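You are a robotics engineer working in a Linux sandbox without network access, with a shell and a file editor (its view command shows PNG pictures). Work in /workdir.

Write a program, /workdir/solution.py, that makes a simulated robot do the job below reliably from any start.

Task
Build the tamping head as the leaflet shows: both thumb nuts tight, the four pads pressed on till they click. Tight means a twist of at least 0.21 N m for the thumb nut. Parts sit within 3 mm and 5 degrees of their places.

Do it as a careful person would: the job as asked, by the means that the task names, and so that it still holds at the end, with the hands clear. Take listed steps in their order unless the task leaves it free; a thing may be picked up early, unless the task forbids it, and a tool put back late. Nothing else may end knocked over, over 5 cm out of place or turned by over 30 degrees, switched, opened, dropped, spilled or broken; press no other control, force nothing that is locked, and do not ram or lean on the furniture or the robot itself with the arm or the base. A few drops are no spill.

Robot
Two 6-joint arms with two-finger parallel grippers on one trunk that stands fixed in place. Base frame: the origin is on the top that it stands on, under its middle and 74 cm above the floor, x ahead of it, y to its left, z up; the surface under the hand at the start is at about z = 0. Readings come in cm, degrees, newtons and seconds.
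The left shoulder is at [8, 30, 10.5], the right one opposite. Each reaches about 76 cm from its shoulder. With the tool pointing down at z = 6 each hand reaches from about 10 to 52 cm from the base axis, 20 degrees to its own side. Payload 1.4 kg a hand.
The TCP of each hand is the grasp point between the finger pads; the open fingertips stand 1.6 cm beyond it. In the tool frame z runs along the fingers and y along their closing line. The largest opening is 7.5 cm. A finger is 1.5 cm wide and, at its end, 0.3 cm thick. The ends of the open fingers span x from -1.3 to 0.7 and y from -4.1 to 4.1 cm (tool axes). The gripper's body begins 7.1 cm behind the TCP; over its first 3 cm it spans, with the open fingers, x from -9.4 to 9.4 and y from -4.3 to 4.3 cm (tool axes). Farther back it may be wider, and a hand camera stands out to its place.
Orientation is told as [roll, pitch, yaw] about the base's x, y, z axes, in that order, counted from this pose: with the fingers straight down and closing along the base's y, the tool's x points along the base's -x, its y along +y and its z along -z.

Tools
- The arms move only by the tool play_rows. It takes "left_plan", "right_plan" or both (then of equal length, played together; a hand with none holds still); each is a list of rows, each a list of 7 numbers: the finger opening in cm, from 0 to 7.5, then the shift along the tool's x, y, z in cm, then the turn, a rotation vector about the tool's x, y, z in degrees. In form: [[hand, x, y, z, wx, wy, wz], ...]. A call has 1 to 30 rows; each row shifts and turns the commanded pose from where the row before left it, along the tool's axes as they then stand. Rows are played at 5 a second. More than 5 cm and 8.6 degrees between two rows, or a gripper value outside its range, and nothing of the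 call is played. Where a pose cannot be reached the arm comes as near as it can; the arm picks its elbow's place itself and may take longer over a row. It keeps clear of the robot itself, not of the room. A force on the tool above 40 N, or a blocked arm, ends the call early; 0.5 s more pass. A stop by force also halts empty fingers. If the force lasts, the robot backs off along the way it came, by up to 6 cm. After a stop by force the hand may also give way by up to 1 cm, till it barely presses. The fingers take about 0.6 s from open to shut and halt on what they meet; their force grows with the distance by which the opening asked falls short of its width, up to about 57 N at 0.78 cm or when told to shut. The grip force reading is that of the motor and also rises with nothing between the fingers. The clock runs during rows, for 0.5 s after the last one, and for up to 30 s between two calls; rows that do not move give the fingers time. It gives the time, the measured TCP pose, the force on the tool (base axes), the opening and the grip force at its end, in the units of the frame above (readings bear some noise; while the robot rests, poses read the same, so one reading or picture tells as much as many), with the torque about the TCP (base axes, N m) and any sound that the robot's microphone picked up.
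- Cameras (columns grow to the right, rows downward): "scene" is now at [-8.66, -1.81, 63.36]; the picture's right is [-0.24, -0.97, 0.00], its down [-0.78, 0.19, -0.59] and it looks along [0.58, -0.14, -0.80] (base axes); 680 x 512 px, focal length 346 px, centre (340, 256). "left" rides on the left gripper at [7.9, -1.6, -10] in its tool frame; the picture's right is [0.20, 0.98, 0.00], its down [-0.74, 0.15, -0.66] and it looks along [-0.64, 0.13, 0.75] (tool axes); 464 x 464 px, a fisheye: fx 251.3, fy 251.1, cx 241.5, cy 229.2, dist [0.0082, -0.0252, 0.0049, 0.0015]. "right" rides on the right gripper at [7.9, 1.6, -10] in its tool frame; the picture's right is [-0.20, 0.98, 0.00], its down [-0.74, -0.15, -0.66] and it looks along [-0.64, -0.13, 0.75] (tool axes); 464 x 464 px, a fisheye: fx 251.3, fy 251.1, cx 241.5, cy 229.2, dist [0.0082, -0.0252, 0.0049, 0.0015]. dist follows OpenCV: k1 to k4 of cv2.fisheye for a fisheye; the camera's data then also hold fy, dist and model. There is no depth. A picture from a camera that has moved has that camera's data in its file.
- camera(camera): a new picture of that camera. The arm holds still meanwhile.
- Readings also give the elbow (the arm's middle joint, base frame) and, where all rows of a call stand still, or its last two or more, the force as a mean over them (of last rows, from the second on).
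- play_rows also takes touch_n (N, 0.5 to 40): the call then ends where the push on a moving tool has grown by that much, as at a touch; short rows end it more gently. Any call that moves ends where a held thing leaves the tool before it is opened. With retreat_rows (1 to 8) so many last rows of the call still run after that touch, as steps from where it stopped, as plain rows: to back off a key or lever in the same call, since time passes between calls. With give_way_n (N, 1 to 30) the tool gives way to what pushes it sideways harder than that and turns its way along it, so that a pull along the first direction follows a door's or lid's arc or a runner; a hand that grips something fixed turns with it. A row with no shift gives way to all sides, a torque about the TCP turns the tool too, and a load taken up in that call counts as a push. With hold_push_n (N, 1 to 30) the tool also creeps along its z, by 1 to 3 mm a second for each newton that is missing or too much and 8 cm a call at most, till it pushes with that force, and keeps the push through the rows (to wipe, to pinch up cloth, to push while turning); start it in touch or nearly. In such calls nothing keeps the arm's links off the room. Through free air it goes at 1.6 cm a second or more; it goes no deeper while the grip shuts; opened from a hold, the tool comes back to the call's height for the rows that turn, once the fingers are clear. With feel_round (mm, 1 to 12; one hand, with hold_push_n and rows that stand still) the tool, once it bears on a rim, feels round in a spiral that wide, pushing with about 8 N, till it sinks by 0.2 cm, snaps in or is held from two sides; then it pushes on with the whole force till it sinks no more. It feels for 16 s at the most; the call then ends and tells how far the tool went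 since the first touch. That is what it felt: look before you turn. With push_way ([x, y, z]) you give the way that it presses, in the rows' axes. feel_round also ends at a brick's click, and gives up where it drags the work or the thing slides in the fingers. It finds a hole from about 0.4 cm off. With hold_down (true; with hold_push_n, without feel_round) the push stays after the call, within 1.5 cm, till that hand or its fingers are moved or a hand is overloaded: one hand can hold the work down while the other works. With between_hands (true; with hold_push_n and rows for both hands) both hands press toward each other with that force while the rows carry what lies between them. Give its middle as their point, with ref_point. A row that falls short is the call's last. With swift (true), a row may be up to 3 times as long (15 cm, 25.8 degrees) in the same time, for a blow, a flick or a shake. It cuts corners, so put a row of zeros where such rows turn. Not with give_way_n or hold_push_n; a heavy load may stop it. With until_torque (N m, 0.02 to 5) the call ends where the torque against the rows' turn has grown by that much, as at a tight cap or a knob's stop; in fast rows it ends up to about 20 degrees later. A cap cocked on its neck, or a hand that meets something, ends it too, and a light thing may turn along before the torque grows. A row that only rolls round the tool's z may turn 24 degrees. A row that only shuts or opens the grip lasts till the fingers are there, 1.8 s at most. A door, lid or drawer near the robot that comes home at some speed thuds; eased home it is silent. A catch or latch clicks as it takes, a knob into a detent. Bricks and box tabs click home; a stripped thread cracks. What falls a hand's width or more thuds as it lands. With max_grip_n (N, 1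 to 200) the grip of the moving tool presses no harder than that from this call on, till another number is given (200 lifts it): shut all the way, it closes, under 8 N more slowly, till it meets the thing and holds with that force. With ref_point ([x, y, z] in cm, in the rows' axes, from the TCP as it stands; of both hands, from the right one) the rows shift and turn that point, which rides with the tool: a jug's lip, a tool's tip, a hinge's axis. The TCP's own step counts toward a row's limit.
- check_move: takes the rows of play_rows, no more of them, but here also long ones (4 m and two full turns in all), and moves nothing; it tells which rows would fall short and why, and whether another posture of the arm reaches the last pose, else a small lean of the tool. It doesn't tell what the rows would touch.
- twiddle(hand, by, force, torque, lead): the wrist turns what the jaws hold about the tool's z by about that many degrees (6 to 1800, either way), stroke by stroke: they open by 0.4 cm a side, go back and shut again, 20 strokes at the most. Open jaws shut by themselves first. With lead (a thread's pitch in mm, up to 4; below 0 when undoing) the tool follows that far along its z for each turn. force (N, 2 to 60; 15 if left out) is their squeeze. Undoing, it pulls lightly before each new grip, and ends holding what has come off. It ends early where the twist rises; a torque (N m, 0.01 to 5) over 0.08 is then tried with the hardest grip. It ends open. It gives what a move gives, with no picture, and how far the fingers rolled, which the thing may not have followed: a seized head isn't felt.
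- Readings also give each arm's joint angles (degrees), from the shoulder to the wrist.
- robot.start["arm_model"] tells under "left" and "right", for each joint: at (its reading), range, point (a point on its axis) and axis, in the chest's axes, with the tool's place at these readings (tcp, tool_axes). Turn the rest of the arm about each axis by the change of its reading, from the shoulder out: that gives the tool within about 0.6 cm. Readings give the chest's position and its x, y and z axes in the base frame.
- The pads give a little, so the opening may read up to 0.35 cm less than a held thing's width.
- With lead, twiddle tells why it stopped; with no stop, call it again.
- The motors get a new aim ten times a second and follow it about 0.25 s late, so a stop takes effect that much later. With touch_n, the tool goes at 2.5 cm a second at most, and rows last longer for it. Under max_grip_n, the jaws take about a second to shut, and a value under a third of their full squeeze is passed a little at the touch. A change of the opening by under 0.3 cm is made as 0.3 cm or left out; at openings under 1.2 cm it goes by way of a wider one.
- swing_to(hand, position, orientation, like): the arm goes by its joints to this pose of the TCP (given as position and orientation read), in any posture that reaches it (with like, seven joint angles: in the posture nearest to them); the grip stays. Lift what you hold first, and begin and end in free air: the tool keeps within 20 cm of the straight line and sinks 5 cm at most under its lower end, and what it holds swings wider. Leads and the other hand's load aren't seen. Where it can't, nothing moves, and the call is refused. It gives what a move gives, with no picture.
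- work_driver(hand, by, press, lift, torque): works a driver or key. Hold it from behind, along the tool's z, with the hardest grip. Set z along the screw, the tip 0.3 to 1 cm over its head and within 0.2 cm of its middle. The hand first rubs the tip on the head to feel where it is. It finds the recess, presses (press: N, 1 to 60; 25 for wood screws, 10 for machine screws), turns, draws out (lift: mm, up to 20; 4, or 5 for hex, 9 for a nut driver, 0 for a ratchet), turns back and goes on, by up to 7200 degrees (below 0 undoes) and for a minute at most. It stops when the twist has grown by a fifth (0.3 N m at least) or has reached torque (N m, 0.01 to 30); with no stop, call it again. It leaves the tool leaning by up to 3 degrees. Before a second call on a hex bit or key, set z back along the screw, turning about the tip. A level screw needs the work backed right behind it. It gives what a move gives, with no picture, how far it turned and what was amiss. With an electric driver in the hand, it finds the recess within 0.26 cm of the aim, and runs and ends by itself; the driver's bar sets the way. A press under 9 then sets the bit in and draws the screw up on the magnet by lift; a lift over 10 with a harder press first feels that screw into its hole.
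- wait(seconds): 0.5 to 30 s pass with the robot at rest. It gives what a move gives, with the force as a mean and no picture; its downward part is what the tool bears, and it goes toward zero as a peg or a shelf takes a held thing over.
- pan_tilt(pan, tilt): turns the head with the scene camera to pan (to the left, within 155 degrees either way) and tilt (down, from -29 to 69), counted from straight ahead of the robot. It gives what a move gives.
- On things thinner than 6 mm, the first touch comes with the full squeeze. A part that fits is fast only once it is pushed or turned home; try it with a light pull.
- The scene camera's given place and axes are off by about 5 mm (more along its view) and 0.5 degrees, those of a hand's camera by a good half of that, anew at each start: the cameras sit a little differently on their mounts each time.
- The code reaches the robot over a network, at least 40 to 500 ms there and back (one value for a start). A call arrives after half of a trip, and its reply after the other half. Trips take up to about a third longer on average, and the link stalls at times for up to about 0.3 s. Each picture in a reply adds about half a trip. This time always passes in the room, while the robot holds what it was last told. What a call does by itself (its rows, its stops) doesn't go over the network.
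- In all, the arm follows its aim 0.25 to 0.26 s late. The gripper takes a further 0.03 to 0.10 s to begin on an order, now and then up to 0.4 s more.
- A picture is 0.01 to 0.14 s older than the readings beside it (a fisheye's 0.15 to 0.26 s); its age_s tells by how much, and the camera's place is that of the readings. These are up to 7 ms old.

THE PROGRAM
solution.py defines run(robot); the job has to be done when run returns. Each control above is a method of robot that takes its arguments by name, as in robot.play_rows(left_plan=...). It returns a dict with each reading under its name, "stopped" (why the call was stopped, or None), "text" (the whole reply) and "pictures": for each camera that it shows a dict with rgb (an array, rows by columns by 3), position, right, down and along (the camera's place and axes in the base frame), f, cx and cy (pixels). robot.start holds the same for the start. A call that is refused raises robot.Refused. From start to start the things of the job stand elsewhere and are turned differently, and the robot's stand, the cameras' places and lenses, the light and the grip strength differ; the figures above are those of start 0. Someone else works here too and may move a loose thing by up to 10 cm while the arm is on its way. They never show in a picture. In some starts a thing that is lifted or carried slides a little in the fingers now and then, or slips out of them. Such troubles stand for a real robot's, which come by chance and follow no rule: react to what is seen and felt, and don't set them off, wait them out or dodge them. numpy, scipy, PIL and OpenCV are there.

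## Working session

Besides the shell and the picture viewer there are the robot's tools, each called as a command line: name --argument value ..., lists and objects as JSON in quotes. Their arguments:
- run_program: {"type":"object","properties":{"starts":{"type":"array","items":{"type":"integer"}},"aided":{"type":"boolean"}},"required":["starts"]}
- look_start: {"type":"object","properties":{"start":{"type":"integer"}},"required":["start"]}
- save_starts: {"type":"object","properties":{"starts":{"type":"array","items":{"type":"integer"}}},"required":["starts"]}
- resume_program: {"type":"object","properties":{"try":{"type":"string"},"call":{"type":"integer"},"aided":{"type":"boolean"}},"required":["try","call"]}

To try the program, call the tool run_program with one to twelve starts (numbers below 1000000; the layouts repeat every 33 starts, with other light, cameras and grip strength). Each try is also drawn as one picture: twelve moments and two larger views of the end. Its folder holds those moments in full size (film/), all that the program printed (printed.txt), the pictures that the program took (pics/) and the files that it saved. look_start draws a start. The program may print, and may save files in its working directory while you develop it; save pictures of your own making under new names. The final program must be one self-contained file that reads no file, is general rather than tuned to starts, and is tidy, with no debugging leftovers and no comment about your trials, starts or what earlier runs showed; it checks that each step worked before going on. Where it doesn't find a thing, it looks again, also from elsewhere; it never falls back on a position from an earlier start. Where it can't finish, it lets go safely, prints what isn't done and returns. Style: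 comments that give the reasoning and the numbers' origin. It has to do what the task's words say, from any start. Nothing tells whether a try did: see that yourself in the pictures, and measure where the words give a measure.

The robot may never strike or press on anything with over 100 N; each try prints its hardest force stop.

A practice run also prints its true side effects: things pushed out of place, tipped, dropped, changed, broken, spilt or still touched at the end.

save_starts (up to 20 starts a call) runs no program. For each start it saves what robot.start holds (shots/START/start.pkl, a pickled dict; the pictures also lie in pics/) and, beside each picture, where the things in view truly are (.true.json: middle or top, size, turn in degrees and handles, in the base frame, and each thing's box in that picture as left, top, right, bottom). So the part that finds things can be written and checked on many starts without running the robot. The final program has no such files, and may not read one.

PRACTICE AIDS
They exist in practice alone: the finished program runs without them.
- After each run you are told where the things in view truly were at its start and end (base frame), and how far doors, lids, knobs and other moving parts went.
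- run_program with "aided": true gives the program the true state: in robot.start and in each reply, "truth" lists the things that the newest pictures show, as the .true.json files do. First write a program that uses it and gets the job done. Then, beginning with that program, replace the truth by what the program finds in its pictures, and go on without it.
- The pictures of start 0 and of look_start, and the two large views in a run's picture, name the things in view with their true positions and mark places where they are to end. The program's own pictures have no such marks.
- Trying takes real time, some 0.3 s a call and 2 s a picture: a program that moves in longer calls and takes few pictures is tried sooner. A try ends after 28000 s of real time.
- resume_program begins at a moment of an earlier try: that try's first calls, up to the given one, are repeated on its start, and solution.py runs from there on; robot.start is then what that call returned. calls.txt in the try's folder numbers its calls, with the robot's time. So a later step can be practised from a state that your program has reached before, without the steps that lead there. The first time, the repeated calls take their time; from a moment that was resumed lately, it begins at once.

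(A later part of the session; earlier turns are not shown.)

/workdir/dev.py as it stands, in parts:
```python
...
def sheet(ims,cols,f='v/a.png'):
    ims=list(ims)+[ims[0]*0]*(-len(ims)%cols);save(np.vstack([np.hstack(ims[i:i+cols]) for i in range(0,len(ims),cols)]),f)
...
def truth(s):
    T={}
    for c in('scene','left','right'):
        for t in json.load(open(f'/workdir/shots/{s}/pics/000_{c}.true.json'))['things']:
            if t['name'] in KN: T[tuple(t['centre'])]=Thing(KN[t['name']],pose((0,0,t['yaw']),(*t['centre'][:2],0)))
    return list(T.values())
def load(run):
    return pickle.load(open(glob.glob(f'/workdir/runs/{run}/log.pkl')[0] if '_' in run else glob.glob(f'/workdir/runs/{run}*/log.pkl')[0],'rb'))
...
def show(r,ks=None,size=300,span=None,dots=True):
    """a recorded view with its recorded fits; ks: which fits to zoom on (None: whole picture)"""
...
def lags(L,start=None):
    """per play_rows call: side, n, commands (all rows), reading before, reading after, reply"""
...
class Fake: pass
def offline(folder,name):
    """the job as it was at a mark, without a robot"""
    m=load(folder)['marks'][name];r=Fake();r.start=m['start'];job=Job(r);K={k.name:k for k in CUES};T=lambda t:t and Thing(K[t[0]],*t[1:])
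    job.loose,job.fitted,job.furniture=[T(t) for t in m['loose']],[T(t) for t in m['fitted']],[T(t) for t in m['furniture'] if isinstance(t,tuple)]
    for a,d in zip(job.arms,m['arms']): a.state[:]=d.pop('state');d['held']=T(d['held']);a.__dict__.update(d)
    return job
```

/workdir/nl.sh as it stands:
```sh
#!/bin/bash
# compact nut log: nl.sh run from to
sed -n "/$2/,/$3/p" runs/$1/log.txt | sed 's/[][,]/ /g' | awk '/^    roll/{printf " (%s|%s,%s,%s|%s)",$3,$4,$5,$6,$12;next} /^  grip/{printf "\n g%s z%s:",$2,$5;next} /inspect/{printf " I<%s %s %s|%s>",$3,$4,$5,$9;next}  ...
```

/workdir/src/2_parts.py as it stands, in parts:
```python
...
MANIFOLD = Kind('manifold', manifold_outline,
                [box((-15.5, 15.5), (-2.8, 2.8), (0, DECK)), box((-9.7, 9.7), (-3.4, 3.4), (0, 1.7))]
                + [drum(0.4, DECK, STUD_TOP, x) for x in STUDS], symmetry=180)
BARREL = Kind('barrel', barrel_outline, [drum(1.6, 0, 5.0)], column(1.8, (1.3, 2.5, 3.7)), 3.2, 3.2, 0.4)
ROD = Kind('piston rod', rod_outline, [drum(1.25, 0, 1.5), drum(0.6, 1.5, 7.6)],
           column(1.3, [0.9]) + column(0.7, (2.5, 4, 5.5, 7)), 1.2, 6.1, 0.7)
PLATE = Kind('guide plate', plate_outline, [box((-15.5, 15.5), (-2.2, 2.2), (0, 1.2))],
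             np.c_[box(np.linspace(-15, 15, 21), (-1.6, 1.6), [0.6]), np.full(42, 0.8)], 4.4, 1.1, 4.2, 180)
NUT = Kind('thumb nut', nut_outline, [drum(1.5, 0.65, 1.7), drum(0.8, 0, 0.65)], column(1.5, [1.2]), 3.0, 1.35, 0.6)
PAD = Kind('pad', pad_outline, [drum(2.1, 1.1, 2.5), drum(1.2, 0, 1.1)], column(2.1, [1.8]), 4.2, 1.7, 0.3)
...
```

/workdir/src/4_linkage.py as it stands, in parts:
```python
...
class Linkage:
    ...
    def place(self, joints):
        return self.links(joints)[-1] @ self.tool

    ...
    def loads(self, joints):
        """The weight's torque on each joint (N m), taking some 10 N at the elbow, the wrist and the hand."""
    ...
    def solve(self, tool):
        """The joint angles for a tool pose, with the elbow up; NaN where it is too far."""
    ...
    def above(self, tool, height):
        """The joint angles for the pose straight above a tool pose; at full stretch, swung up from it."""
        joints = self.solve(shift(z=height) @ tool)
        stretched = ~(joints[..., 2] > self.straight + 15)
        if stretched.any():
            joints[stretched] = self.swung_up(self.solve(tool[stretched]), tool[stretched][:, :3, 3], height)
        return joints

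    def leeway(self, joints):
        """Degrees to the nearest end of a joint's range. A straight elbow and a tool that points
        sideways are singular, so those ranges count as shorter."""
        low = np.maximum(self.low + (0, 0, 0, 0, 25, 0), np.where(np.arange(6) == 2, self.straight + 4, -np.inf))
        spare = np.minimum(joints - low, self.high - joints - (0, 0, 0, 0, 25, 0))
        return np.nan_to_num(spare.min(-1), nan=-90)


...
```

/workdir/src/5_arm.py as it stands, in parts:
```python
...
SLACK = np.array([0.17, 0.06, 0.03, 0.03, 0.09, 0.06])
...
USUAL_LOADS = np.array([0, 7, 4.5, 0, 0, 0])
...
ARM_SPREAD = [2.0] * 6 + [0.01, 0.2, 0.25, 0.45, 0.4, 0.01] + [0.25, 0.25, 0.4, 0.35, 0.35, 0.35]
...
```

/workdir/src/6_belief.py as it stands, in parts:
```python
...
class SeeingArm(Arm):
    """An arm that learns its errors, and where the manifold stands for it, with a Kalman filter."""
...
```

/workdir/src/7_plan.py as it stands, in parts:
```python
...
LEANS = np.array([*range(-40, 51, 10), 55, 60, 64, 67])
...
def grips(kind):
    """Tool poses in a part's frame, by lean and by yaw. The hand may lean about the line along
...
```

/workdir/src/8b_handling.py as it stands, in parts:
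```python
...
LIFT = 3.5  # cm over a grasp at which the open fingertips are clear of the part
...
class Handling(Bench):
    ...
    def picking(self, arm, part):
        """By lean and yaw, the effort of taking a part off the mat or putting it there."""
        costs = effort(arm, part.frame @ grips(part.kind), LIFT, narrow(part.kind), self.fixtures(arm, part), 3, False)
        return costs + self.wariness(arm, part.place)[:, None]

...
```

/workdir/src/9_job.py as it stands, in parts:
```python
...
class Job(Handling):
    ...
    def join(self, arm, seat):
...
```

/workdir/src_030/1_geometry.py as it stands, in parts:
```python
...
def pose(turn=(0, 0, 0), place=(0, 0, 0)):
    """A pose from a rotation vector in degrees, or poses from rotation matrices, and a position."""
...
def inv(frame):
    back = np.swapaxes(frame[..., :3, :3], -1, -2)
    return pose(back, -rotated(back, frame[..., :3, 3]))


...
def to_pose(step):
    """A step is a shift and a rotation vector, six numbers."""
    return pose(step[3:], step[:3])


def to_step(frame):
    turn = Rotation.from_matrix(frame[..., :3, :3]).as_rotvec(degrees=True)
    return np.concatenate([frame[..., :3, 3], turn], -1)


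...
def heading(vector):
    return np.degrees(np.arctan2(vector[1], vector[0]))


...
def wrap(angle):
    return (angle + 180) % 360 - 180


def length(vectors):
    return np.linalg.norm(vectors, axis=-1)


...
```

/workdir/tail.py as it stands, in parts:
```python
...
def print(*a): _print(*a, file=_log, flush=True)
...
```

```bash
cd /workdir && ./nl.sh 032_start24 "MARK nut0" "MARK tight" | sed 's/(\([0-9.]*\)|\([-0-9.]*\),[-0-9.]*,\([-0-9.]*\)|\([-0-9.]*\))/(\2 \4)/g' | awk '{printf "%s",$0; if ($0 !~ /^ g10/) print ""}' | cut -c1-420; ./nl.sh 032_start5 "MARK rundown" "trouble714" | sed 's/(\([0-9.]*\)|\([-0-9.]*\),[-0-9.]*,\([-0-9.]*\)|\([-0-9.]*\))/(\2 \4)/g'
```

```text
MARK nut0 call 458
stroke left 10 200 17.9 I<-0.13 -0.03 0.29|0.89>
 g10 z0.04: (0.03 0.08) g10 z0.04: (0.02 0.06) g10 z0.13: (0. 0.06) g10 z0.17: (-0.01 0.05) g10 z0.22: (0.1 0.07) g10 z0.2: (0.06 0.08) g10 z0.17: (-0.02 0.05) g10 z0.06: (0.05 0.04) g10 z0.2: (0.04 0.07) g10 z0.2: (0.03 0.12) g10 z0.17: (0.12 0.15) g10 z0.18: (0.04 0.15) I<0.12 -0.01 -0.04|0.89> I<-0.02 -0.17 0.35|0.94>stroke left 20 152 12.7 I<-0.08 0.08 -0.17|0.77>
 g10 z0.11: (-0.21 0.05) g10 z-0.13: (-0.14 0.09) g10 z-0.16: (-0.15 0.06) g10 z-0.09: (-0.25 0.11) g10 z0.17: (-0.11 0.12) g10 z0.07: (-0.24 0.17) g10 z-0.18: (-1.13 0.13) g10 z-0.09: (-0.54 0.16) g10 z-0.15: (-0.21 0.07) I<-0.17 -0.03 0.13|0.91> I<-0.04 0.01 0.02|0.99>stroke left 20 152 12.7 I<-0.02 -0.01 -0.02|0.89>
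 g10 z-0.26: (-0.36 0.16) g10 z0.11: (-0.14 0.16) I<-0.1 0.11 0.25|0.86> I<-0.11 -0.11 0.06|0.81>stroke left 20 152 12.7 I<0.01 -0.01 -0.05|0.71>
 g10 z-0.15: (-0.7 0.1) g10 z-0.03: (-0.29 0.16) g10 z0.02: (0.16 0.15) g10 z-0.11: (-0.24 0.13) I<-0.02 0.15 0.1|0.93> I<-0. -0.02 0.04|0.90>TROUBLE a thumb nut does not go down its stud 663 return ste
stroke left 20 152 12.3 I<-0. -0. -0.03|0.77>
 g10 z-0.21: (-1.19 0.15) g10 z-0.03: (-0.13 0.19) I<-0.11 0.16 0.15|0.89> I<0.02 0.06 0.|1.00>stroke left 20 152 12.3 I<-0.02 -0.01 -0.03|0.91>
 g10 z0.06: (-0.28 0.13) g10 z-0.01: (-0.04 0.2) g10 z-0.02: (-0.28 0.18) I<-0.13 0.04 0.12|0.82> I<-0.01 0.02 -0.04|0.97>stroke left 20 152 12.3 I<-0.02 -0.01 -0.02|0.95>
 g10 z-0.15: (-1.21 0.1) g10 z0.05: (-0.38 0.13) I<-0.07 0.2 0.18|0.93> I<-0.1 -0.01 0.16|0.81>TROUBLE a thumb nut does not go down its stud 720 return ste
stroke left 20 152 11.9 I<0. -0.01 -0.05|0.95>
 g10 z0.04: (-0.08 0.15) g10 z0.09: (-0.29 0.17) g10 z0.: (-0.23 0.15) I<-0.04 0.12 0.07|0.93> I<0.03 0.02 -0.07|1.00>MARK rundown call 744
stroke left 20 152 11.9 I<-0.03 -0. -0.|0.91>
 g30 z-0.17: (-0.24 0.21) (-0.31 0.3) (-0.33 0.27)
 g38 z-0.07: (0.1 0.39) (0.12 0.37)
 g46 z0.: (0.02 0.23) (0.03 0.29) (-0.01 0.48) I<-0.02 0.16 0.07|0.91> I<0.04 0.06 0.02|0.98>
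stroke left 20 152 11.9 I<-0.07 0.23 -0.|0.88>
 g45 z0.1: (0.03 -0.21)
 g45 z0.03: (-0.04 -0.24) I<-0.03 0.12 0.01|0.88> I<0.02 0.04 -0.01|0.94>
stroke left 10 200 17.9 I<-0.13 -0.03 0.11|1.00>
 g30 z0.04: (-0.36 0.39) (-0.3 0.35)
 g38 z0.02: (-0.39 0.42) (-0.34 0.44) I<0.12 0.12 0.|0.95> I<0.01 -0.17 0.18|0.81>
stroke left 20 152 11.9 I<-0.01 -0. -0.05|0.86>
 g30 z0.: (-0.31 0.23) (-0.25 0.25) (-0.26 0.28) (-0.24 0.39)
 g38 z0.12: (0.16 0.26) (0.22 0.42)
 g46 z-0.16: (-0.07 0.29) (-0.03 0.32)
 g54 z-0.15: (-0.03 0.5) I<-0.13 0.04 0.09|0.91> I<0.03 0.02 -0.04|1.00>
stroke left 10 200 17.9 I<-0.1 0.01 0.04|1.00>
 g30 z-0.03: (-0.42 0.4) (-0.19 0.38)
 g38 z0.15: (-0.49 0.5) I<-0.03 0.09 -0.03|0.98> I<0.2 -0.02 0.01|0.95>
MARK tight call 864

MARK rundown call 572
stroke left 10 200 17.9 I<-0.14 -0.01 -0.01|0.95>
 g30 z0.2: (0.03 0.11) (-0.06 0.1) (-0.09 0.06) (-0.16 0.08) (-0.18 0.08) (-0.14 0.04) (-0.07 0.08)
 g30 z0.03: (-0.12 0.07) (-0.2 0.1) (-0.27 0.07) (-0.29 0.14) (-0.42 0.25) (-0.41 0.42) (-0.16 0.3)
 g38 z-0.07: (-0.24 0.31) (-0.24 0.34)
 g46 z-0.18: (-0.26 0.28) (-0.32 0.24) (-0.21 0.19) (-0.28 0.2) (-0.28 0.25) (-0.29 0.27)
 g54 z-0.08: (-0.35 0.56) I<-0.13 0. 0.04|1.00> I<0.01 0. 0.01|0.97>
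stroke left 10 200 17.9 I<-0.12 0.03 -0.08|0.96>
 g45 z0.02: (-0.33 -0.07) I<-0.11 0.01 0.05|0.96> I<0.04 -0.01 -0.03|0.89>
stroke right 0 216 21.6 I<0.02 0.01 -0.01|0.98>
 g30 z-0.18: (-0.04 0.09) (-0. 0.09) (0.04 0.07) (0.07 0.08) (0.11 0.07) (0.17 0.08) (0.17 0.13)
 g30 z0.09: (-0.24 0.1) (-0.2 0.08) (-0.16 0.04) (-0.17 0.07) (-0.08 0.07) (-0.02 0.08) (0.03 0.36)
 g30 z0.11: (-0.32 0.19) (0.05 0.27) (0.75 0.38)
 g38 z0.05: (0.39 0.09) (0.6 0.24) (0.86 0.28) (1.82 0.06) (2. -0.03)
TROUBLE the fingers slipped off a thumb nut 687 roll(arm  nu
stroke right 0 216 20.8 I<-0.05 -0.01 0.11|1.00>
 g30 z-0.1: (-0.34 0.14) (-0.3 0.32) (-0.3 0.39)
 g38 z-0.06: (-0.36 0.19) (-0.3 0.29) (-0.26 0.4)
 g46 z-0.03: (0.62 0.21) (0.71 0.32) (2.09 0.03)
TROUBLE the fingers slipped off a thumb nut 714 roll(arm  nu
```

```bash
cd /workdir && for x in 0:289 1:95 28:120 2:261 5:387 28:233 10:284 13:224 24:426; do s=${x%:*}; n=${x#*:}; echo "== $x"; grep -v "^  held\|^  work\|^  sink" runs/032_start$s/log.txt | grep -B3 -A3 "^TROUBLE.* $n " | grep -v "^MARK\|^Trying\|inspect" | sed 's/  */ /g' | cut -c1-110; done; grep -h "plan\|survey\|moved" runs/032_start15/log.txt runs/032_start17/log.txt | cut -c1-200
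```

```text
== 0:289
plan guide plate 0.7 right [ 20. -17.] 10 0
TROUBLE the right hand cannot get there 289 ^^^^^^^^^^^^^^^^^^^^^^^^^^^^^^^^^^^^^^^^
plan guide plate 1.7 left [ 19.26 -17.4 ] 30 0
== 1:95
plan barrel 1.4 right [ 5.17 -7.5 ] 30 1
TROUBLE the right hand cannot get there 95 ^^^^^^^^^^^^^^^^^^^^^^^^^^^^^^^^^^^^^^^^
plan barrel 3.1 right [60.67 2.83] 40 1
== 28:120
plan barrel 0.9 right [ 7.83 -6.17] 20 0
TROUBLE the right hand cannot get there 120 ^^^^^^^^^^^^^^^^^^^^^^^^^^^^^^^^^^^^^^^^
plan barrel 3.3 right [ 5.27 -6.3 ] 30 0
== 2:261
plan piston rod 5.7 left [57.74 4.27] 40 0
 picked [-0.18 -0.05 -0.35 0.57 -0.76 0.04] 1.1 259
TROUBLE the left hand cannot get there 261 (kind), self.fixtures(arm), 1.5), tools)
 down [ 0.02 -0.21 0.46 -0.32 -0.16 -0.07] -0.04273699143311016
== 5:387
plan thumb nut 5.2 right [43.97 -1.4 ] 20 0
 picked [-0.02 -0.06 -0.16 0.44 -0.06 0.18] 2.81 385
TROUBLE the right hand cannot get there 387 (kind), self.fixtures(arm), 1.5), tools)
 down [-0.04 0.02 0.53 0.18 0.2 -0.07] -3.391395500230156
== 28:233
plan piston rod 2.2 right [46.65 3.15] 20 1
 picked [-0.24 0.09 -0.43 0.06 -0.36 -0.34] 1.09 231
TROUBLE the right hand cannot get there 233 (kind), self.fixtures(arm), 1.5), tools)
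 down [-0.04 -0.06 0.75 -0.22 0.15 0.04] -0.15717067208899693
== 10:284
plan guide plate 0.8 left [21.99 -1.8 ] 20 0
TROUBLE a guide plate is not where it was 284 ~~~~~~~~~~^^^^^^^^^^^^^^^^^
survey None [] [('leaflet', 55.0, -5.0), ('piston holder', 42.0, 26.0), ('carton', 66.0, -48.0)]
== 13:224
plan piston rod 4.8 left [66.8 20.04] 40 0
 picked [-0.05 0.07 0.01 -0.08 -0.09 -0.2 ] 1.09 219
TROUBLE a piston rod has slipped out of the hand 224 ~~~~~~~~~~~~~~~^^^^^
TROUBLE no arm can get a piston rod to its place 226 ~~~~~~~~~^^^^^^^^^^^^^
== 24:426
plan thumb nut 5.4 left [ 16.49 -16.3 ] 20 0
TROUBLE a thumb nut is not between the fingers 426 ~~~~~~~~~^^^^^^^^^^^^^^^^^
plan thumb nut 6.3 left [ 15.06 -15.99] 10 0
survey None [] [('leaflet', 54.0, -1.0), ('piston holder', 65.0, 30.0), ('carton', 31.0, -42.0), ('carton', -24.0, -46.0), ('carton', 13.0, -57.0)]
plan barrel 0.3 left [38.5 40.5] 10 2
plan barrel 5.0 left [69.25 46.25] 50 [16.  2.  0.]
plan barrel 0.1 left [16.22  1.25] 10 1
plan barrel 15.4 left [78.75 31.25] 67 [ 14. -12.   0.]
    arm, part, lean, target = self.plan(kind, seats)
  File "solution.py", line 1565, in plan
survey None ['barrel'] [('leaflet', 50.0, -0.0), ('piston holder', 17.0, 12.0), ('carton', 89.0, -22.0)]
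survey -20 ['barrel'] [('leaflet', 50.0, -0.0), ('piston holder', 17.0, 13.0), ('carton', 89.0, -22.0)]
survey 40 ['barrel'] [('leaflet', 50.0, -1.0), ('piston holder', 17.0, 13.0), ('carton', 89.0, -22.0)]
plan barrel 0.0 right [13.14  1.93] 10 2
plan barrel 0.4 left [-0.25 16.38] 10 2
plan barrel 0.9 right [-6.31 -6.57] 0 1
    arm, part, lean, target = self.plan(kind, seats)
  File "solution.py", line 1565, in plan
```

```bash
cd /workdir && cat > t.py <<'E'
from dev import *
def table(job,arm,part,tools=None):
    kind=part.kind;tools=part.frame@grips(kind);costs=job.picking(arm,part)
    j=np.stack([arm.linkage.solve(tools),arm.linkage.above(tools,LIFT)]);lw=arm.linkage.leeway(j-arm.errors[:6]).min(0)
    print(arm.side,part.place,'r %.1f'%length((part.place-arm.linkage.points[0])[:2]),' '.join('%d:%s'%(l,(lambda s:s if len(s)<3 else '%d#%dc'%(s.count('#'),s.count('c')))(''.join('#' if np.isfinite(x) else ('c' if y>3 else '.') for x,y in zip(c,w)))) for l,c,w in zip(LEANS,costs,lw) if (w>3).any()))
for s,n,kind in ((0,289,PLATE),(1,95,BARREL),(28,120,BARREL),(15,126,BARREL),(17,157,BARREL),(13,226,ROD)):
    job=offline('032_start%d'%s,'trouble%d'%n);print('==',s,[(t.kind.name[:4],*to_step(t.frame)[[0,1,5]].round().tolist()) for t in job.furniture])
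    for p in job.loose:
        if p.kind is kind:
            for a in job.arms:
                if length((p.place-a.linkage.points[0])[:2])<76: table(job,a,p)
E
python t.py | cut -c1-220; cat > t2.py <<'E'
from dev import *
ims=[]
L=load('032_start10');v=[v for v in L['views'] if v['n']<=284][-1];ims.append(show(v,None,400));print([(f['name'],round(f['share'],2),f['count']) for f in v['fits']])
L=load('032_start24');V=[v for v in L['views'] if 415<v['n']<=436]
for v in V: print(v['n'],[(f['name'],round(f['share'],2),f['count']) for f in v['fits']])
ims+=[show(v,None,400) for v in V[:2]]
L=load('032_start13');V=[v for v in L['views'] if 215<v['n']<=226]
ims+=[show(v,None,400) for v in V[-3:]]
print([(n,k,r.get('left_finger_gap'),r['stopped']) for n,k,kw,r in L['calls'] if 217<n<=226])
sheet(ims,3)
E
python t2.py | cut -c1-400
```

```text
== 0 [('leaf', 54.0, -16.0, -88.0), ('pist', 40.0, 17.0, 90.0), ('cart', 66.0, -57.0, 92.0)]
left [ 19.26 -17.4    0.02] r 49.2 10:.# 20:.# 30:.# 40:.# 50:.# 55:.c 60:.c 64:.c 67:.c
right [ 19.26 -17.4    0.02] r 18.3 -40:cc -30:#c -20:#. -10:#. 0:#. 10:c. 20:c. 30:c. 40:c. 50:c. 55:c. 60:c.
== 1 [('leaf', 54.0, -29.0, -92.0), ('pist', 40.0, 7.0, 90.0)]
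left [60.67  2.83  0.  ] r 61.1 40:8#0c 50:10#0c 55:11#1c 60:11#1c 64:12#0c 67:12#0c
right [60.67  2.83  0.  ] r 63.8 40:3#0c 50:7#2c 55:6#3c 60:6#5c 64:7#4c 67:7#4c
left [ 3.33 -7.12  0.14] r 37.2 -40:0#10c -30:0#12c -20:1#13c -10:2#16c 0:0#24c 10:0#24c 20:0#22c 30:0#20c 40:0#20c 50:0#18c 55:0#18c 60:0#14c 64:0#10c 67:0#10c
right [ 3.33 -7.12  0.14] r 23.0 -40:0#19c -30:0#25c -20:0#27c -10:0#27c 0:0#25c 10:0#23c 20:0#21c 30:0#20c 40:1#17c 50:1#15c 55:2#13c 60:2#11c 64:2#4c 67:0#3c
== 28 [('leaf', 53.0, -17.0, -89.0), ('pist', 39.0, 7.0, 90.0), ('cart', 64.0, -60.0, 124.0)]
left [ 5.27 -6.3   0.06] r 36.3 -40:0#10c -30:0#11c -20:0#12c -10:0#18c 0:0#24c 10:0#23c 20:0#22c 30:0#21c 40:0#19c 50:0#18c 55:0#17c 60:0#15c 64:0#11c 67:0#9c
right [ 5.27 -6.3   0.06] r 23.7 -40:4#14c -30:3#21c -20:3#24c -10:0#26c 0:0#25c 10:0#24c 20:0#22c 30:3#17c 40:4#14c 50:6#10c 55:5#10c 60:2#9c 64:0#5c 67:0#2c
== 15 [('leaf', 54.0, -1.0, -132.0), ('pist', 65.0, 29.0, 45.0), ('cart', 31.0, -42.0, 44.0), ('cart', -24.0, -46.0, 48.0), ('cart', 13.0, -57.0, 120.0)]
left [79.89 30.24 -0.62] r 73.9 67:0#3c
left [74.5 16.   0. ] r 69.9 55:0#3c 60:0#5c 64:0#7c 67:0#7c
== 17 [('leaf', 50.0, -1.0, -44.0), ('pist', 16.0, 13.0, 136.0), ('cart', 89.0, -22.0, 132.0)]
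left [5.22 4.98 0.31] r 25.0 -40:0#18c -30:0#21c -20:0#27c -10:0#26c 0:0#25c 10:0#23c 20:0#22c 30:0#20c 40:0#19c 50:0#17c 55:0#15c 60:0#14c 64:0#9c 67:0#4c
right [5.22 4.98 0.31] r 35.0 -40:0#10c -30:0#12c -20:0#15c -10:0#25c 0:0#24c 10:0#24c 20:0#22c 30:0#21c 40:0#20c 50:0#18c 55:0#17c 60:0#14c 64:0#10c 67:0#10c
== 13 [('leaf', 51.0, -4.0, -133.0), ('pist', 67.0, 29.0, 45.0), ('cart', 30.0, -42.0, 40.0), ('cart', -26.0, -46.0, 48.0)]
left [79.94 25.6  -0.06] r 74.1 
[('plate_outline', np.float64(0.07), np.int64(19))]
420 [('nut_outline', np.float64(0.71), np.int64(40)), ('pad_outline', np.float64(0.58), np.int64(32)), ('pad_outline', np.float64(0.92), np.int64(48)), ('pad_outline', np.float64(0.84), np.int64(48))]
423 [('nut_outline', np.float64(0.36), np.int64(20))]
426 [('nut_outline', np.float64(0.88), np.int64(49)), ('pad_outline', np.float64(0.62), np.int64(34)), ('pad_outline', np.float64(0.96), np.int64(49))]
428 [('nut_outline', np.float64(0.86), np.int64(48)), ('pad_outline', np.float64(0.71), np.int64(39))]
431 [('nut_outline', np.float64(0.62), np.int64(35))]
433 [('nut_outline', np.float64(0.48), np.int64(27))]
436 [('nut_outline', np.float64(0.8), np.int64(45)), ('pad_outline', np.float64(0.73), np.int64(40)), ('pad_outline', np.float64(0.95), np.int64(21))]
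[(218, 'play_rows', 3.82, None), (219, 'play_rows', 1.09, None), (220, 'camera', None, None), (221, 'play_rows', 0.0, 'stopped in row 6 (left hand): the held thing left the tool; the commanded pose is now the measured one'), (222, 'play_rows', 0.0, None), (223, 'play_rows', 0.0, None), (224, 'camera', None, None), (225, 'play_rows', 0.0, None), (226, 'play_rows', 1.48, None)]
```

View /workdir/v/a.png

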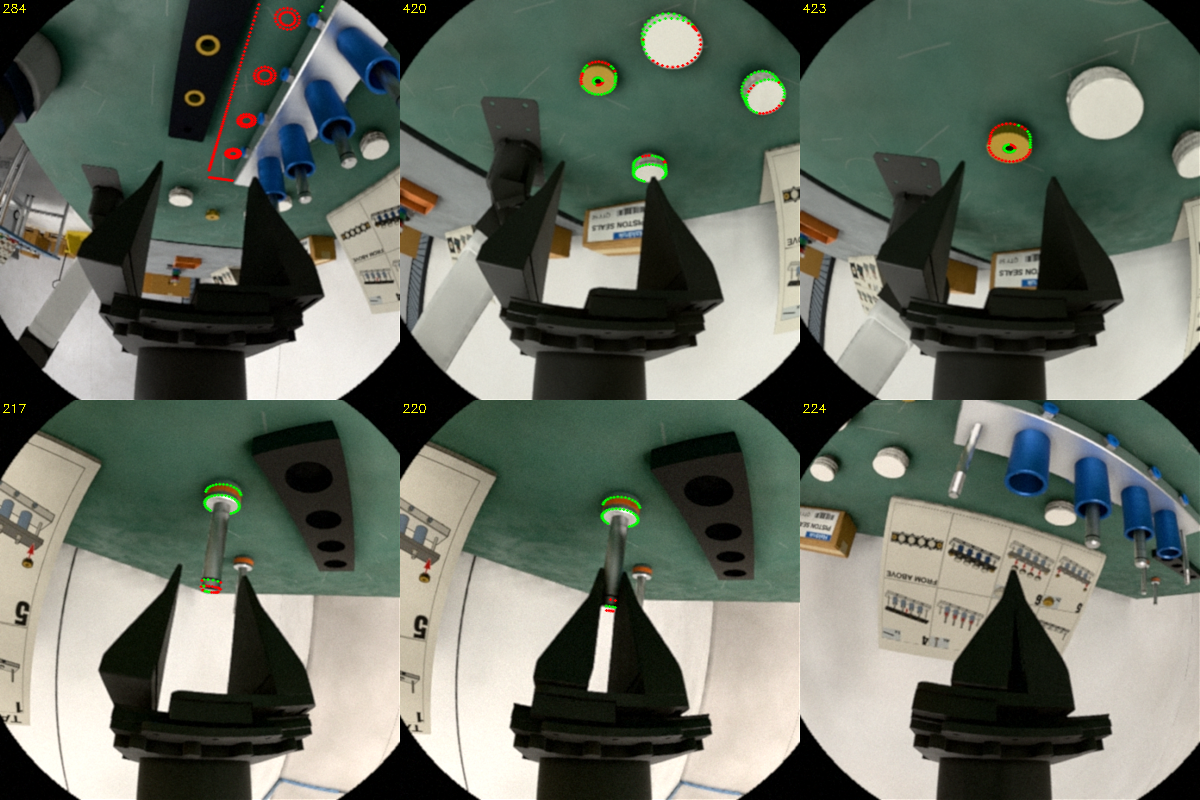

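```bash
cd /workdir && cat > t.py <<'E'
from dev import *
OUT={'barrel_outline':BARREL,'rod_outline':ROD,'plate_outline':PLATE,'nut_outline':NUT,'pad_outline':PAD}
for s in (0,1,2,5,7,10,13,15,17,22,24,28):
    L=load('032_start%d'%s);T=truth(s);M=[t for t in T if t.kind is MANIFOLD][0];m=L['marks']['ready']
    for h,a,sh in zip(('left','right'),m['arms'],((6,30),(6,-30))):
        P=[];Q=[]
        for v in L['views']:
            if v['side']!=h or v['held']: continue
            for f in v['fits']:
                if f['name'] in OUT and f['share']>.6 and f['frame'][2,3]<1.5 and length(f['frame'][:3,3]-v['tool'][:3,3])<8:
                    t=min((t for t in T if t.kind is OUT[f['name']]),key=lambda t:length(t.place-f['frame'][:3,3]))
                    if length(t.place-f['frame'][:3,3])<3: P.append(t.place);Q.append(f['frame'][:3,3])
        e=to_step(inv(M.frame)@a['manifold']);e[5]=(e[5]+90)%180-90
        line='%d %s M %s yaw %.1f'%(s,h[0],(a['manifold'][:2,3]-M.place[:2]).round(1),e[5])
        if len(P)>2:
            P=np.array(P)-(*sh,0);Q=np.array(Q)-(*sh,0);d=Q-P;t=np.cross(Z,P);k=(d*t).sum()/(t*t).sum();r=d-k*t
            line+=' n %d rms %.1f rot %.1f res %.2f max %.1f z %.1f..%.1f'%(len(P),np.sqrt((d[:,:2]**2).sum(1).mean()),np.degrees(k),np.sqrt((r[:,:2]**2).sum(1).mean()),length(r[:,:2]).max(),d[:,2].min(),d[:,2].max())
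        print(line,a['state'][6:12].round(1))
E
python t.py | cut -c1-220; grep -A12 "trouble284" runs/032_start10/log.txt | grep "plan\|moved"
```

```text
0 l M [-0.3  0.1] yaw 0.5 n 8 rms 0.2 rot 0.1 res 0.19 max 0.3 z -0.2..0.2 [-0.1  0.5 -0.1  0.6 -0.1 -1.8]
0 r M [-0.7  0.5] yaw 0.2 n 26 rms 0.8 rot 0.7 res 0.71 max 0.9 z -0.3..0.1 [ 0.   0.   0.6  1.  -0.7  4.3]
1 l M [-1.  -0.2] yaw 0.2 [ 0.7  1.  -1.   1.9  0.6 -0.2]
1 r M [-1.5 -0.4] yaw -0.1 n 32 rms 1.5 rot -0.3 res 1.47 max 1.7 z -0.1..0.5 [-0.5 -0.1  0.6  3.3 -0.3 -3.5]
2 l M [-0.1 -0.6] yaw -2.2 n 4 rms 1.5 rot -1.2 res 1.05 max 1.3 z -0.2..0.3 [ 1.2  1.1 -2.2 -0.6 -0.6 -0.6]
2 r M [0.4 0.5] yaw 0.7 n 14 rms 0.7 rot 0.5 res 0.63 max 0.9 z -0.0..0.6 [ 0.8 -0.1 -0.5 -1.3 -0.8 -2.3]
5 l M [ 0.3 -0.1] yaw -0.6 n 8 rms 0.8 rot 0.0 res 0.84 max 1.0 z -0.4..0.5 [ 0.9 -0.3  0.6 -2.6  0.4 -1.1]
5 r M [ 0.1 -0.5] yaw -0.5 n 18 rms 0.7 rot -1.0 res 0.32 max 0.6 z -0.1..0.1 [-0.2  0.5 -0.7  0.7  1.4 -2.5]
7 l M [-1.2 -0.6] yaw -0.8 n 7 rms 1.1 rot -1.3 res 0.51 max 0.7 z -0.2..0.4 [ 0.4  0.4 -0.2  2.  -0.7  3.1]
7 r M [-0.2  0. ] yaw -0.1 n 25 rms 0.2 rot -0.1 res 0.24 max 0.4 z -0.0..0.5 [ 0.2  0.5 -0.6  0.8  1.2  2.2]
10 l M [ 0.2 -0.3] yaw -0.2 n 12 rms 0.8 rot -0.4 res 0.74 max 1.0 z -0.2..0.2 [ 0.3  0.2 -0.7 -0.7 -0.8  1.8]
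10 r M [-0.9  0.3] yaw 0.4 n 18 rms 0.9 rot 1.1 res 0.61 max 1.0 z -0.2..0.3 [-0.1  0.5 -0.1  1.7 -0.7  3. ]
13 l M [ 0.8 -0.3] yaw -0.5 n 10 rms 1.0 rot -0.3 res 0.92 max 1.1 z -0.3..0.0 [ 0.2  1.2 -2.  -0.3 -0.5  0.5]
13 r M [-1.5 -0.6] yaw -0.1 [-0.1 -0.1  1.1  3.6  2.7 -0.9]
15 l M [ 0.5 -0.3] yaw 0.3 n 4 rms 0.5 rot -0.1 res 0.44 max 0.5 z -0.4..-0.0 [-0.2  0.5 -0.7 -0.4 -0.7  1.5]
15 r M [-0.1  0.4] yaw 0.7 [-0.4 -0.5  0.6 -0.1 -1.5  3.4]
17 l M [-0.5  0.9] yaw 1.0 [-1.5 -0.2  0.9  3.8  1.  -0.8]
17 r M [ 0.3 -0.1] yaw -0.2 [-0.4  0.6 -1.   0.8 -1.2 -2. ]
22 l M [0.2 0.9] yaw 0.1 [ 0.3 -0.5  1.1 -0.6  2.1 -5.8]
22 r M [-0.2  0.6] yaw 0.7 n 26 rms 1.1 rot 1.1 res 0.56 max 1.2 z -0.0..0.4 [-0.1  1.  -1.2  1.5 -1.5  0.3]
24 l M [ 0.8 -0.2] yaw -0.6 n 22 rms 0.7 rot 0.0 res 0.66 max 1.4 z -0.0..0.3 [ 1.1  1.4 -1.7 -0.5  2.2 -4.4]
24 r M [ 1.7 -1.1] yaw -0.3 n 10 rms 2.0 rot -2.9 res 0.62 max 0.8 z -0.1..0.3 [-0.5 -0.8  0.5 -3.1  1.9 -3.4]
28 l M [0.5 0.2] yaw -0.4 [ 0.6  0.6 -0.3 -1.7  1.6  0.7]
28 r M [-1.6 -0. ] yaw 0.1 n 20 rms 1.8 rot 0.3 res 1.75 max 2.0 z -0.1..0.3 [ 0.7  0.5 -0.   3.9  1.2 -2.3]
plan guide plate 0.8 right [19.5  6.5] 20 0
```

```bash
cd /workdir && cat > cal2.py <<'E'
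from dev import *
from scipy.optimize import least_squares
OUT={'barrel_outline':BARREL,'rod_outline':ROD,'nut_outline':NUT,'pad_outline':PAD}
def data(run,s,h):
    L=load('%s_start%d'%(run,s));T=truth(s%33);M=[t for t in T if t.kind is MANIFOLD][0];m=L['marks']['ready'];r=Fake();r.start=m['start'];arm=SeeingArm(r,h)
    lg=[d for d in lags(L) if d['h']==h];rows=[]
    for v in L['views']:
        if v['side']!=h or v['held']: continue
        d=[d for d in lg if d['n']<v['n']][-1];q=d['q'];pull=np.clip((d['c'][-1]-q)/.15,-1,1)
        for f in v['fits']:
            if f['name']=='outline' and f['share']>.6 and f['count']>80:
                F=M.frame if abs(wrap(heading(f['frame'][:3,0])-heading(M.frame[:3,0])))<90 else M.frame@pose((0,0,180))
                rows.append((q,pull,inv(f['camera'])@f['frame'],F,1,f['cov']))
            if f['name'] in OUT and f['share']>.75 and f['frame'][2,3]<1.5 and length(f['frame'][:3,3]-v['tool'][:3,3])<8:
                t=min((t for t in T if t.kind is OUT[f['name']]),key=lambda t:length(t.place-f['frame'][:3,3]))
                if length(t.place-f['frame'][:3,3])<2.5: rows.append((q,pull,inv(f['camera'])@f['frame'],t.frame,0,f['cov']))
    return arm,rows,m['arms'][h=='right']
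def fit(arm,rows,base):
    Q,P,O,F,ism=[np.array([r[i] for r in rows]) for i in range(5)];ld=arm.linkage.loads(Q)-USUAL_LOADS
    sp=np.r_[ARM_SPREAD,np.array(base)+1e-4,.04,.04,.3]
    def raw(x):
        x=x*sp;cam=to_pose(x[18:24])@arm.linkage.place(Q+x[:6]+x[6:12]*ld-SLACK*P)@arm.stated_mount@to_pose(x[12:18])
        F2=np.where(ism[:,None,None],F@pose((0,0,x[26]),(x[24],x[25],0)),F)
        e=to_step(inv(F2)@cam@O);e[:,3:]*=ism[:,None];return e
    f=lambda x:np.r_[(raw(x)/np.where(ism[:,None],(.08,.08,.08,.6,.25,.25),(.15,.15,.15,1,1,1))).ravel(),x]
    r=least_squares(f,np.zeros(len(sp)),loss='soft_l1');e=raw(r.x)
    return r.x*sp,np.sqrt((e[ism==1]**2).mean(0)),np.sqrt((e[ism==0,:3]**2).mean(0)),r.cost
if __name__=='__main__':
  for s,h in ((28,'right'),(1,'right'),(24,'left'),(24,'right'),(2,'left'),(22,'right'),(0,'right'),(7,'left'),(5,'left'),(13,'left')):
    arm,rows,a=data('032',s,h);print(s,h,len(rows),sum(r[4] for r in rows))
    for base in ([0]*6,[1.5]*3+[0]*3,[1.5]*3+[1,1,0]):
        x,em,ep,c=fit(arm,rows,base);K=arm.linkage
        print('   %4.0f'%c,x[:6].round(1),'base',x[18:23].round(1),'em',em[:3],'ep',ep,'tcp',(K.place(arm.reading+x[:6])-K.place(arm.reading))[:3,3].round(1))
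E
python cal2.py | sed 's/  */ /g' | cut -c1-170
```

```text
28 right 67 47
 349 [ 0.7 0.7 -2.2 5.2 1.2 -2.3] base [ 0. 0. -0. 0. -0.] em [0.09 0.07 0.08] ep [1.08 1.09 0.14] tcp [-1.3 -0.2 0.9]
 75 [ 0.6 0.1 -0.2 4.1 1.3 -2.2] base [ 1.7 0.1 -0.2 0. -0. ] em [0.06 0.08 0.07] ep [0.13 0.08 0.13] tcp [-1.6 -0.2 0.4]
 74 [ 0.6 0.2 -0.3 4.1 1.3 -2.1] base [ 1.7 0.1 -0.1 0.1 -0.1] em [0.06 0.08 0.07] ep [0.13 0.08 0.14] tcp [-1.6 -0.2 0.4]
1 right 68 42
 327 [-0.1 0.9 -1.4 3.5 -0.3 -3.8] base [ 0. 0. -0. 0. -0.] em [0.1 0.12 0.1 ] ep [0.89 0.68 0.28] tcp [-0.9 -0.2 0.3]
 92 [-0.1 -0.4 1. 3. -0.1 -3.3] base [ 1.5 0.2 -0.1 0. -0. ] em [0.07 0.11 0.08] ep [0.09 0.1 0.19] tcp [-1.6 -0.3 0.2]
 84 [-0. 0.4 0.7 3. -0. -3.2] base [ 1.5 0.3 -0.2 0.1 -0.7] em [0.07 0.11 0.07] ep [0.09 0.1 0.11] tcp [-1.5 -0.3 -0.2]
24 left 53 34
 100 [ 1.3 -0. 0.7 -1.4 2.2 -3.8] base [-0. -0. -0. 0. -0.] em [0.08 0.07 0.08] ep [0.28 0.29 0.14] tcp [ 0.3 0.2 -0.3]
 65 [ 0.7 0. 0.9 -1.7 2.2 -3.8] base [-0.4 -0.4 0.1 0. -0. ] em [0.07 0.07 0.07] ep [0.1 0.07 0.15] tcp [ 0.4 0.5 -0.5]
 59 [ 0.6 0.2 0.7 -1.6 2. -3.9] base [-0.4 -0.4 -0. 0.1 -0.3] em [0.07 0.07 0.08] ep [0.09 0.08 0.08] tcp [ 0.4 0.5 -0.5]
24 right 17 10
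 37 [ 1.8 -1.3 1.5 -3.4 1.8 -3.4] base [-0. 0. -0. 0. -0.] em [0.02 0.05 0.06] ep [0.3 0.41 0.06] tcp [ 0.8 0. -0.3]
 14 [ 0.3 -0.5 -0.1 -2.7 1.9 -3.5] base [-1.2 0.5 -0.2 -0. -0. ] em [0.03 0.06 0.06] ep [0.1 0.07 0.06] tcp [ 1.2 -0.7 0.1]
 14 [ 0.3 -0.4 -0.1 -2.7 1.9 -3.5] base [-1.2 0.6 -0.2 0. -0.1] em [0.03 0.06 0.06] ep [0.1 0.07 0.06] tcp [ 1.2 -0.7 0. ]
2 left 12 8
 36 [ 0.4 0. 0.5 -1.8 -0.5 0.1] base [-0. 0. 0. 0. -0.] em [0.08 0.08 0.08] ep [0.24 0.47 0.13] tcp [ 0.5 -0.4 -0.3]
 15 [-0.3 1.3 -1. -1.7 -0.5 -0.1] base [-1.1 -0. 0.4 0. -0. ] em [0.04 0.05 0.09] ep [0.12 0.12 0.14] tcp [ 1.2 0. -0.4]
 13 [-0.3 1.2 -0.8 -2. -0.6 0. ] base [-1. 0. 0.3 0.1 -0.2] em [0.04 0.04 0.07] ep [0.11 0.12 0.16] tcp [ 1.2 -0. -0.5]
22 right 58 40
 99 [-1.1 0.7 -0.2 1.1 -1.6 1.3] base [ 0. -0. 0. -0. -0.] em [0.06 0.06 0.06] ep [0.32 0.35 0.2 ] tcp [-0.3 -0.1 -0.2]
 58 [-0.3 0.3 1.2 0.1 -1.6 1.2] base [ 0.5 -0.5 0.3 -0. -0. ] em [0.05 0.06 0.06] ep [0.08 0.15 0.17] tcp [-0.5 0.4 -0.6]
 46 [-0.4 0.7 0.9 0.2 -1.9 1.1] base [ 0.5 -0.6 0.2 -0.2 -0.4] em [0.05 0.05 0.05] ep [0.08 0.13 0.11] tcp [-0.4 0.4 -0.7]
0 right 56 31
 98 [-0.8 0.4 -1.5 2.2 -0.7 4.3] base [ 0. -0. -0. -0. 0.] em [0.07 0.07 0.05] ep [0.3 0.18 0.14] tcp [-0.3 0.1 0.5]
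 40 [-0.1 -0.1 0.3 1.3 -0.7 4.5] base [ 0.6 -0.5 -0.1 -0. -0. ] em [0.04 0.07 0.05] ep [0.06 0.05 0.13] tcp [-0.7 0.5 0.1]
 37 [-0.1 -0.1 0.5 1.1 -0.9 4.5] base [ 0.6 -0.5 -0.2 -0.2 -0.2] em [0.04 0.07 0.06] ep [0.06 0.06 0.08] tcp [-0.7 0.5 -0. ]
7 left 16 10
 36 [-0.9 0.7 -0.9 2.2 -0.6 3.3] base [ 0. 0. -0. 0. -0.] em [0.07 0.08 0.07] ep [0.29 0.34 0.26] tcp [-0.5 0.1 0.1]
 21 [-0.2 0.5 -0.4 2.1 -0.6 3.4] base [ 0.7 0.3 -0. 0. -0. ] em [0.07 0.07 0.06] ep [0.03 0.05 0.26] tcp [-0.7 -0.3 0.1]
 17 [-0.3 0.5 -0.3 2. -0.7 3.5] base [ 0.7 0.3 -0.2 0.1 -0.5] em [0.08 0.07 0.06] ep [0.04 0.04 0.11] tcp [-0.7 -0.3 0. ]
5 left 31 25
 61 [ 1.2 -0.8 1.9 -3.3 0.6 -0.7] base [-0. 0. 0. 0. -0.] em [0.07 0.08 0.07] ep [0.42 0.4 0.19] tcp [ 0.6 -0.5 -0.5]
 35 [ 0.2 0.1 0.3 -2.8 0.6 -0.9] base [-0.9 -0.2 -0. 0. -0. ] em [0.06 0.06 0.07] ep [0.06 0.08 0.18] tcp [ 1.1 0.1 -0.4]
 27 [ 0.1 -0.2 0.5 -2.9 0.3 -0.9] base [-0.9 -0.1 -0.3 0.5 -0.3] em [0.06 0.07 0.05] ep [0.06 0.05 0.12] tcp [ 1. 0.1 -0.3]
13 left 20 12
 37 [-0.1 -0.3 1.3 -1.7 -0.6 0.6] base [-0. 0. -0. 0. -0.] em [0.1 0.06 0.09] ep [0.15 0.19 0.12] tcp [ 0.2 -0.2 -0.5]
 13 [-0.1 0.8 -0.7 -1.2 -0.6 0.6] base [-0.8 0.2 0.1 0. -0. ] em [0.05 0.04 0.07] ep [0.05 0.06 0.06] tcp [ 0.8 -0.2 -0.3]
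 11 [-0.1 0.9 -0.6 -1.2 -0.8 0.6] base [-0.8 0.2 0. 0.2 -0.1] em [0.05 0.04 0.06] ep [0.04 0.07 0.07] tcp [ 0.8 -0.2 -0.4]
```

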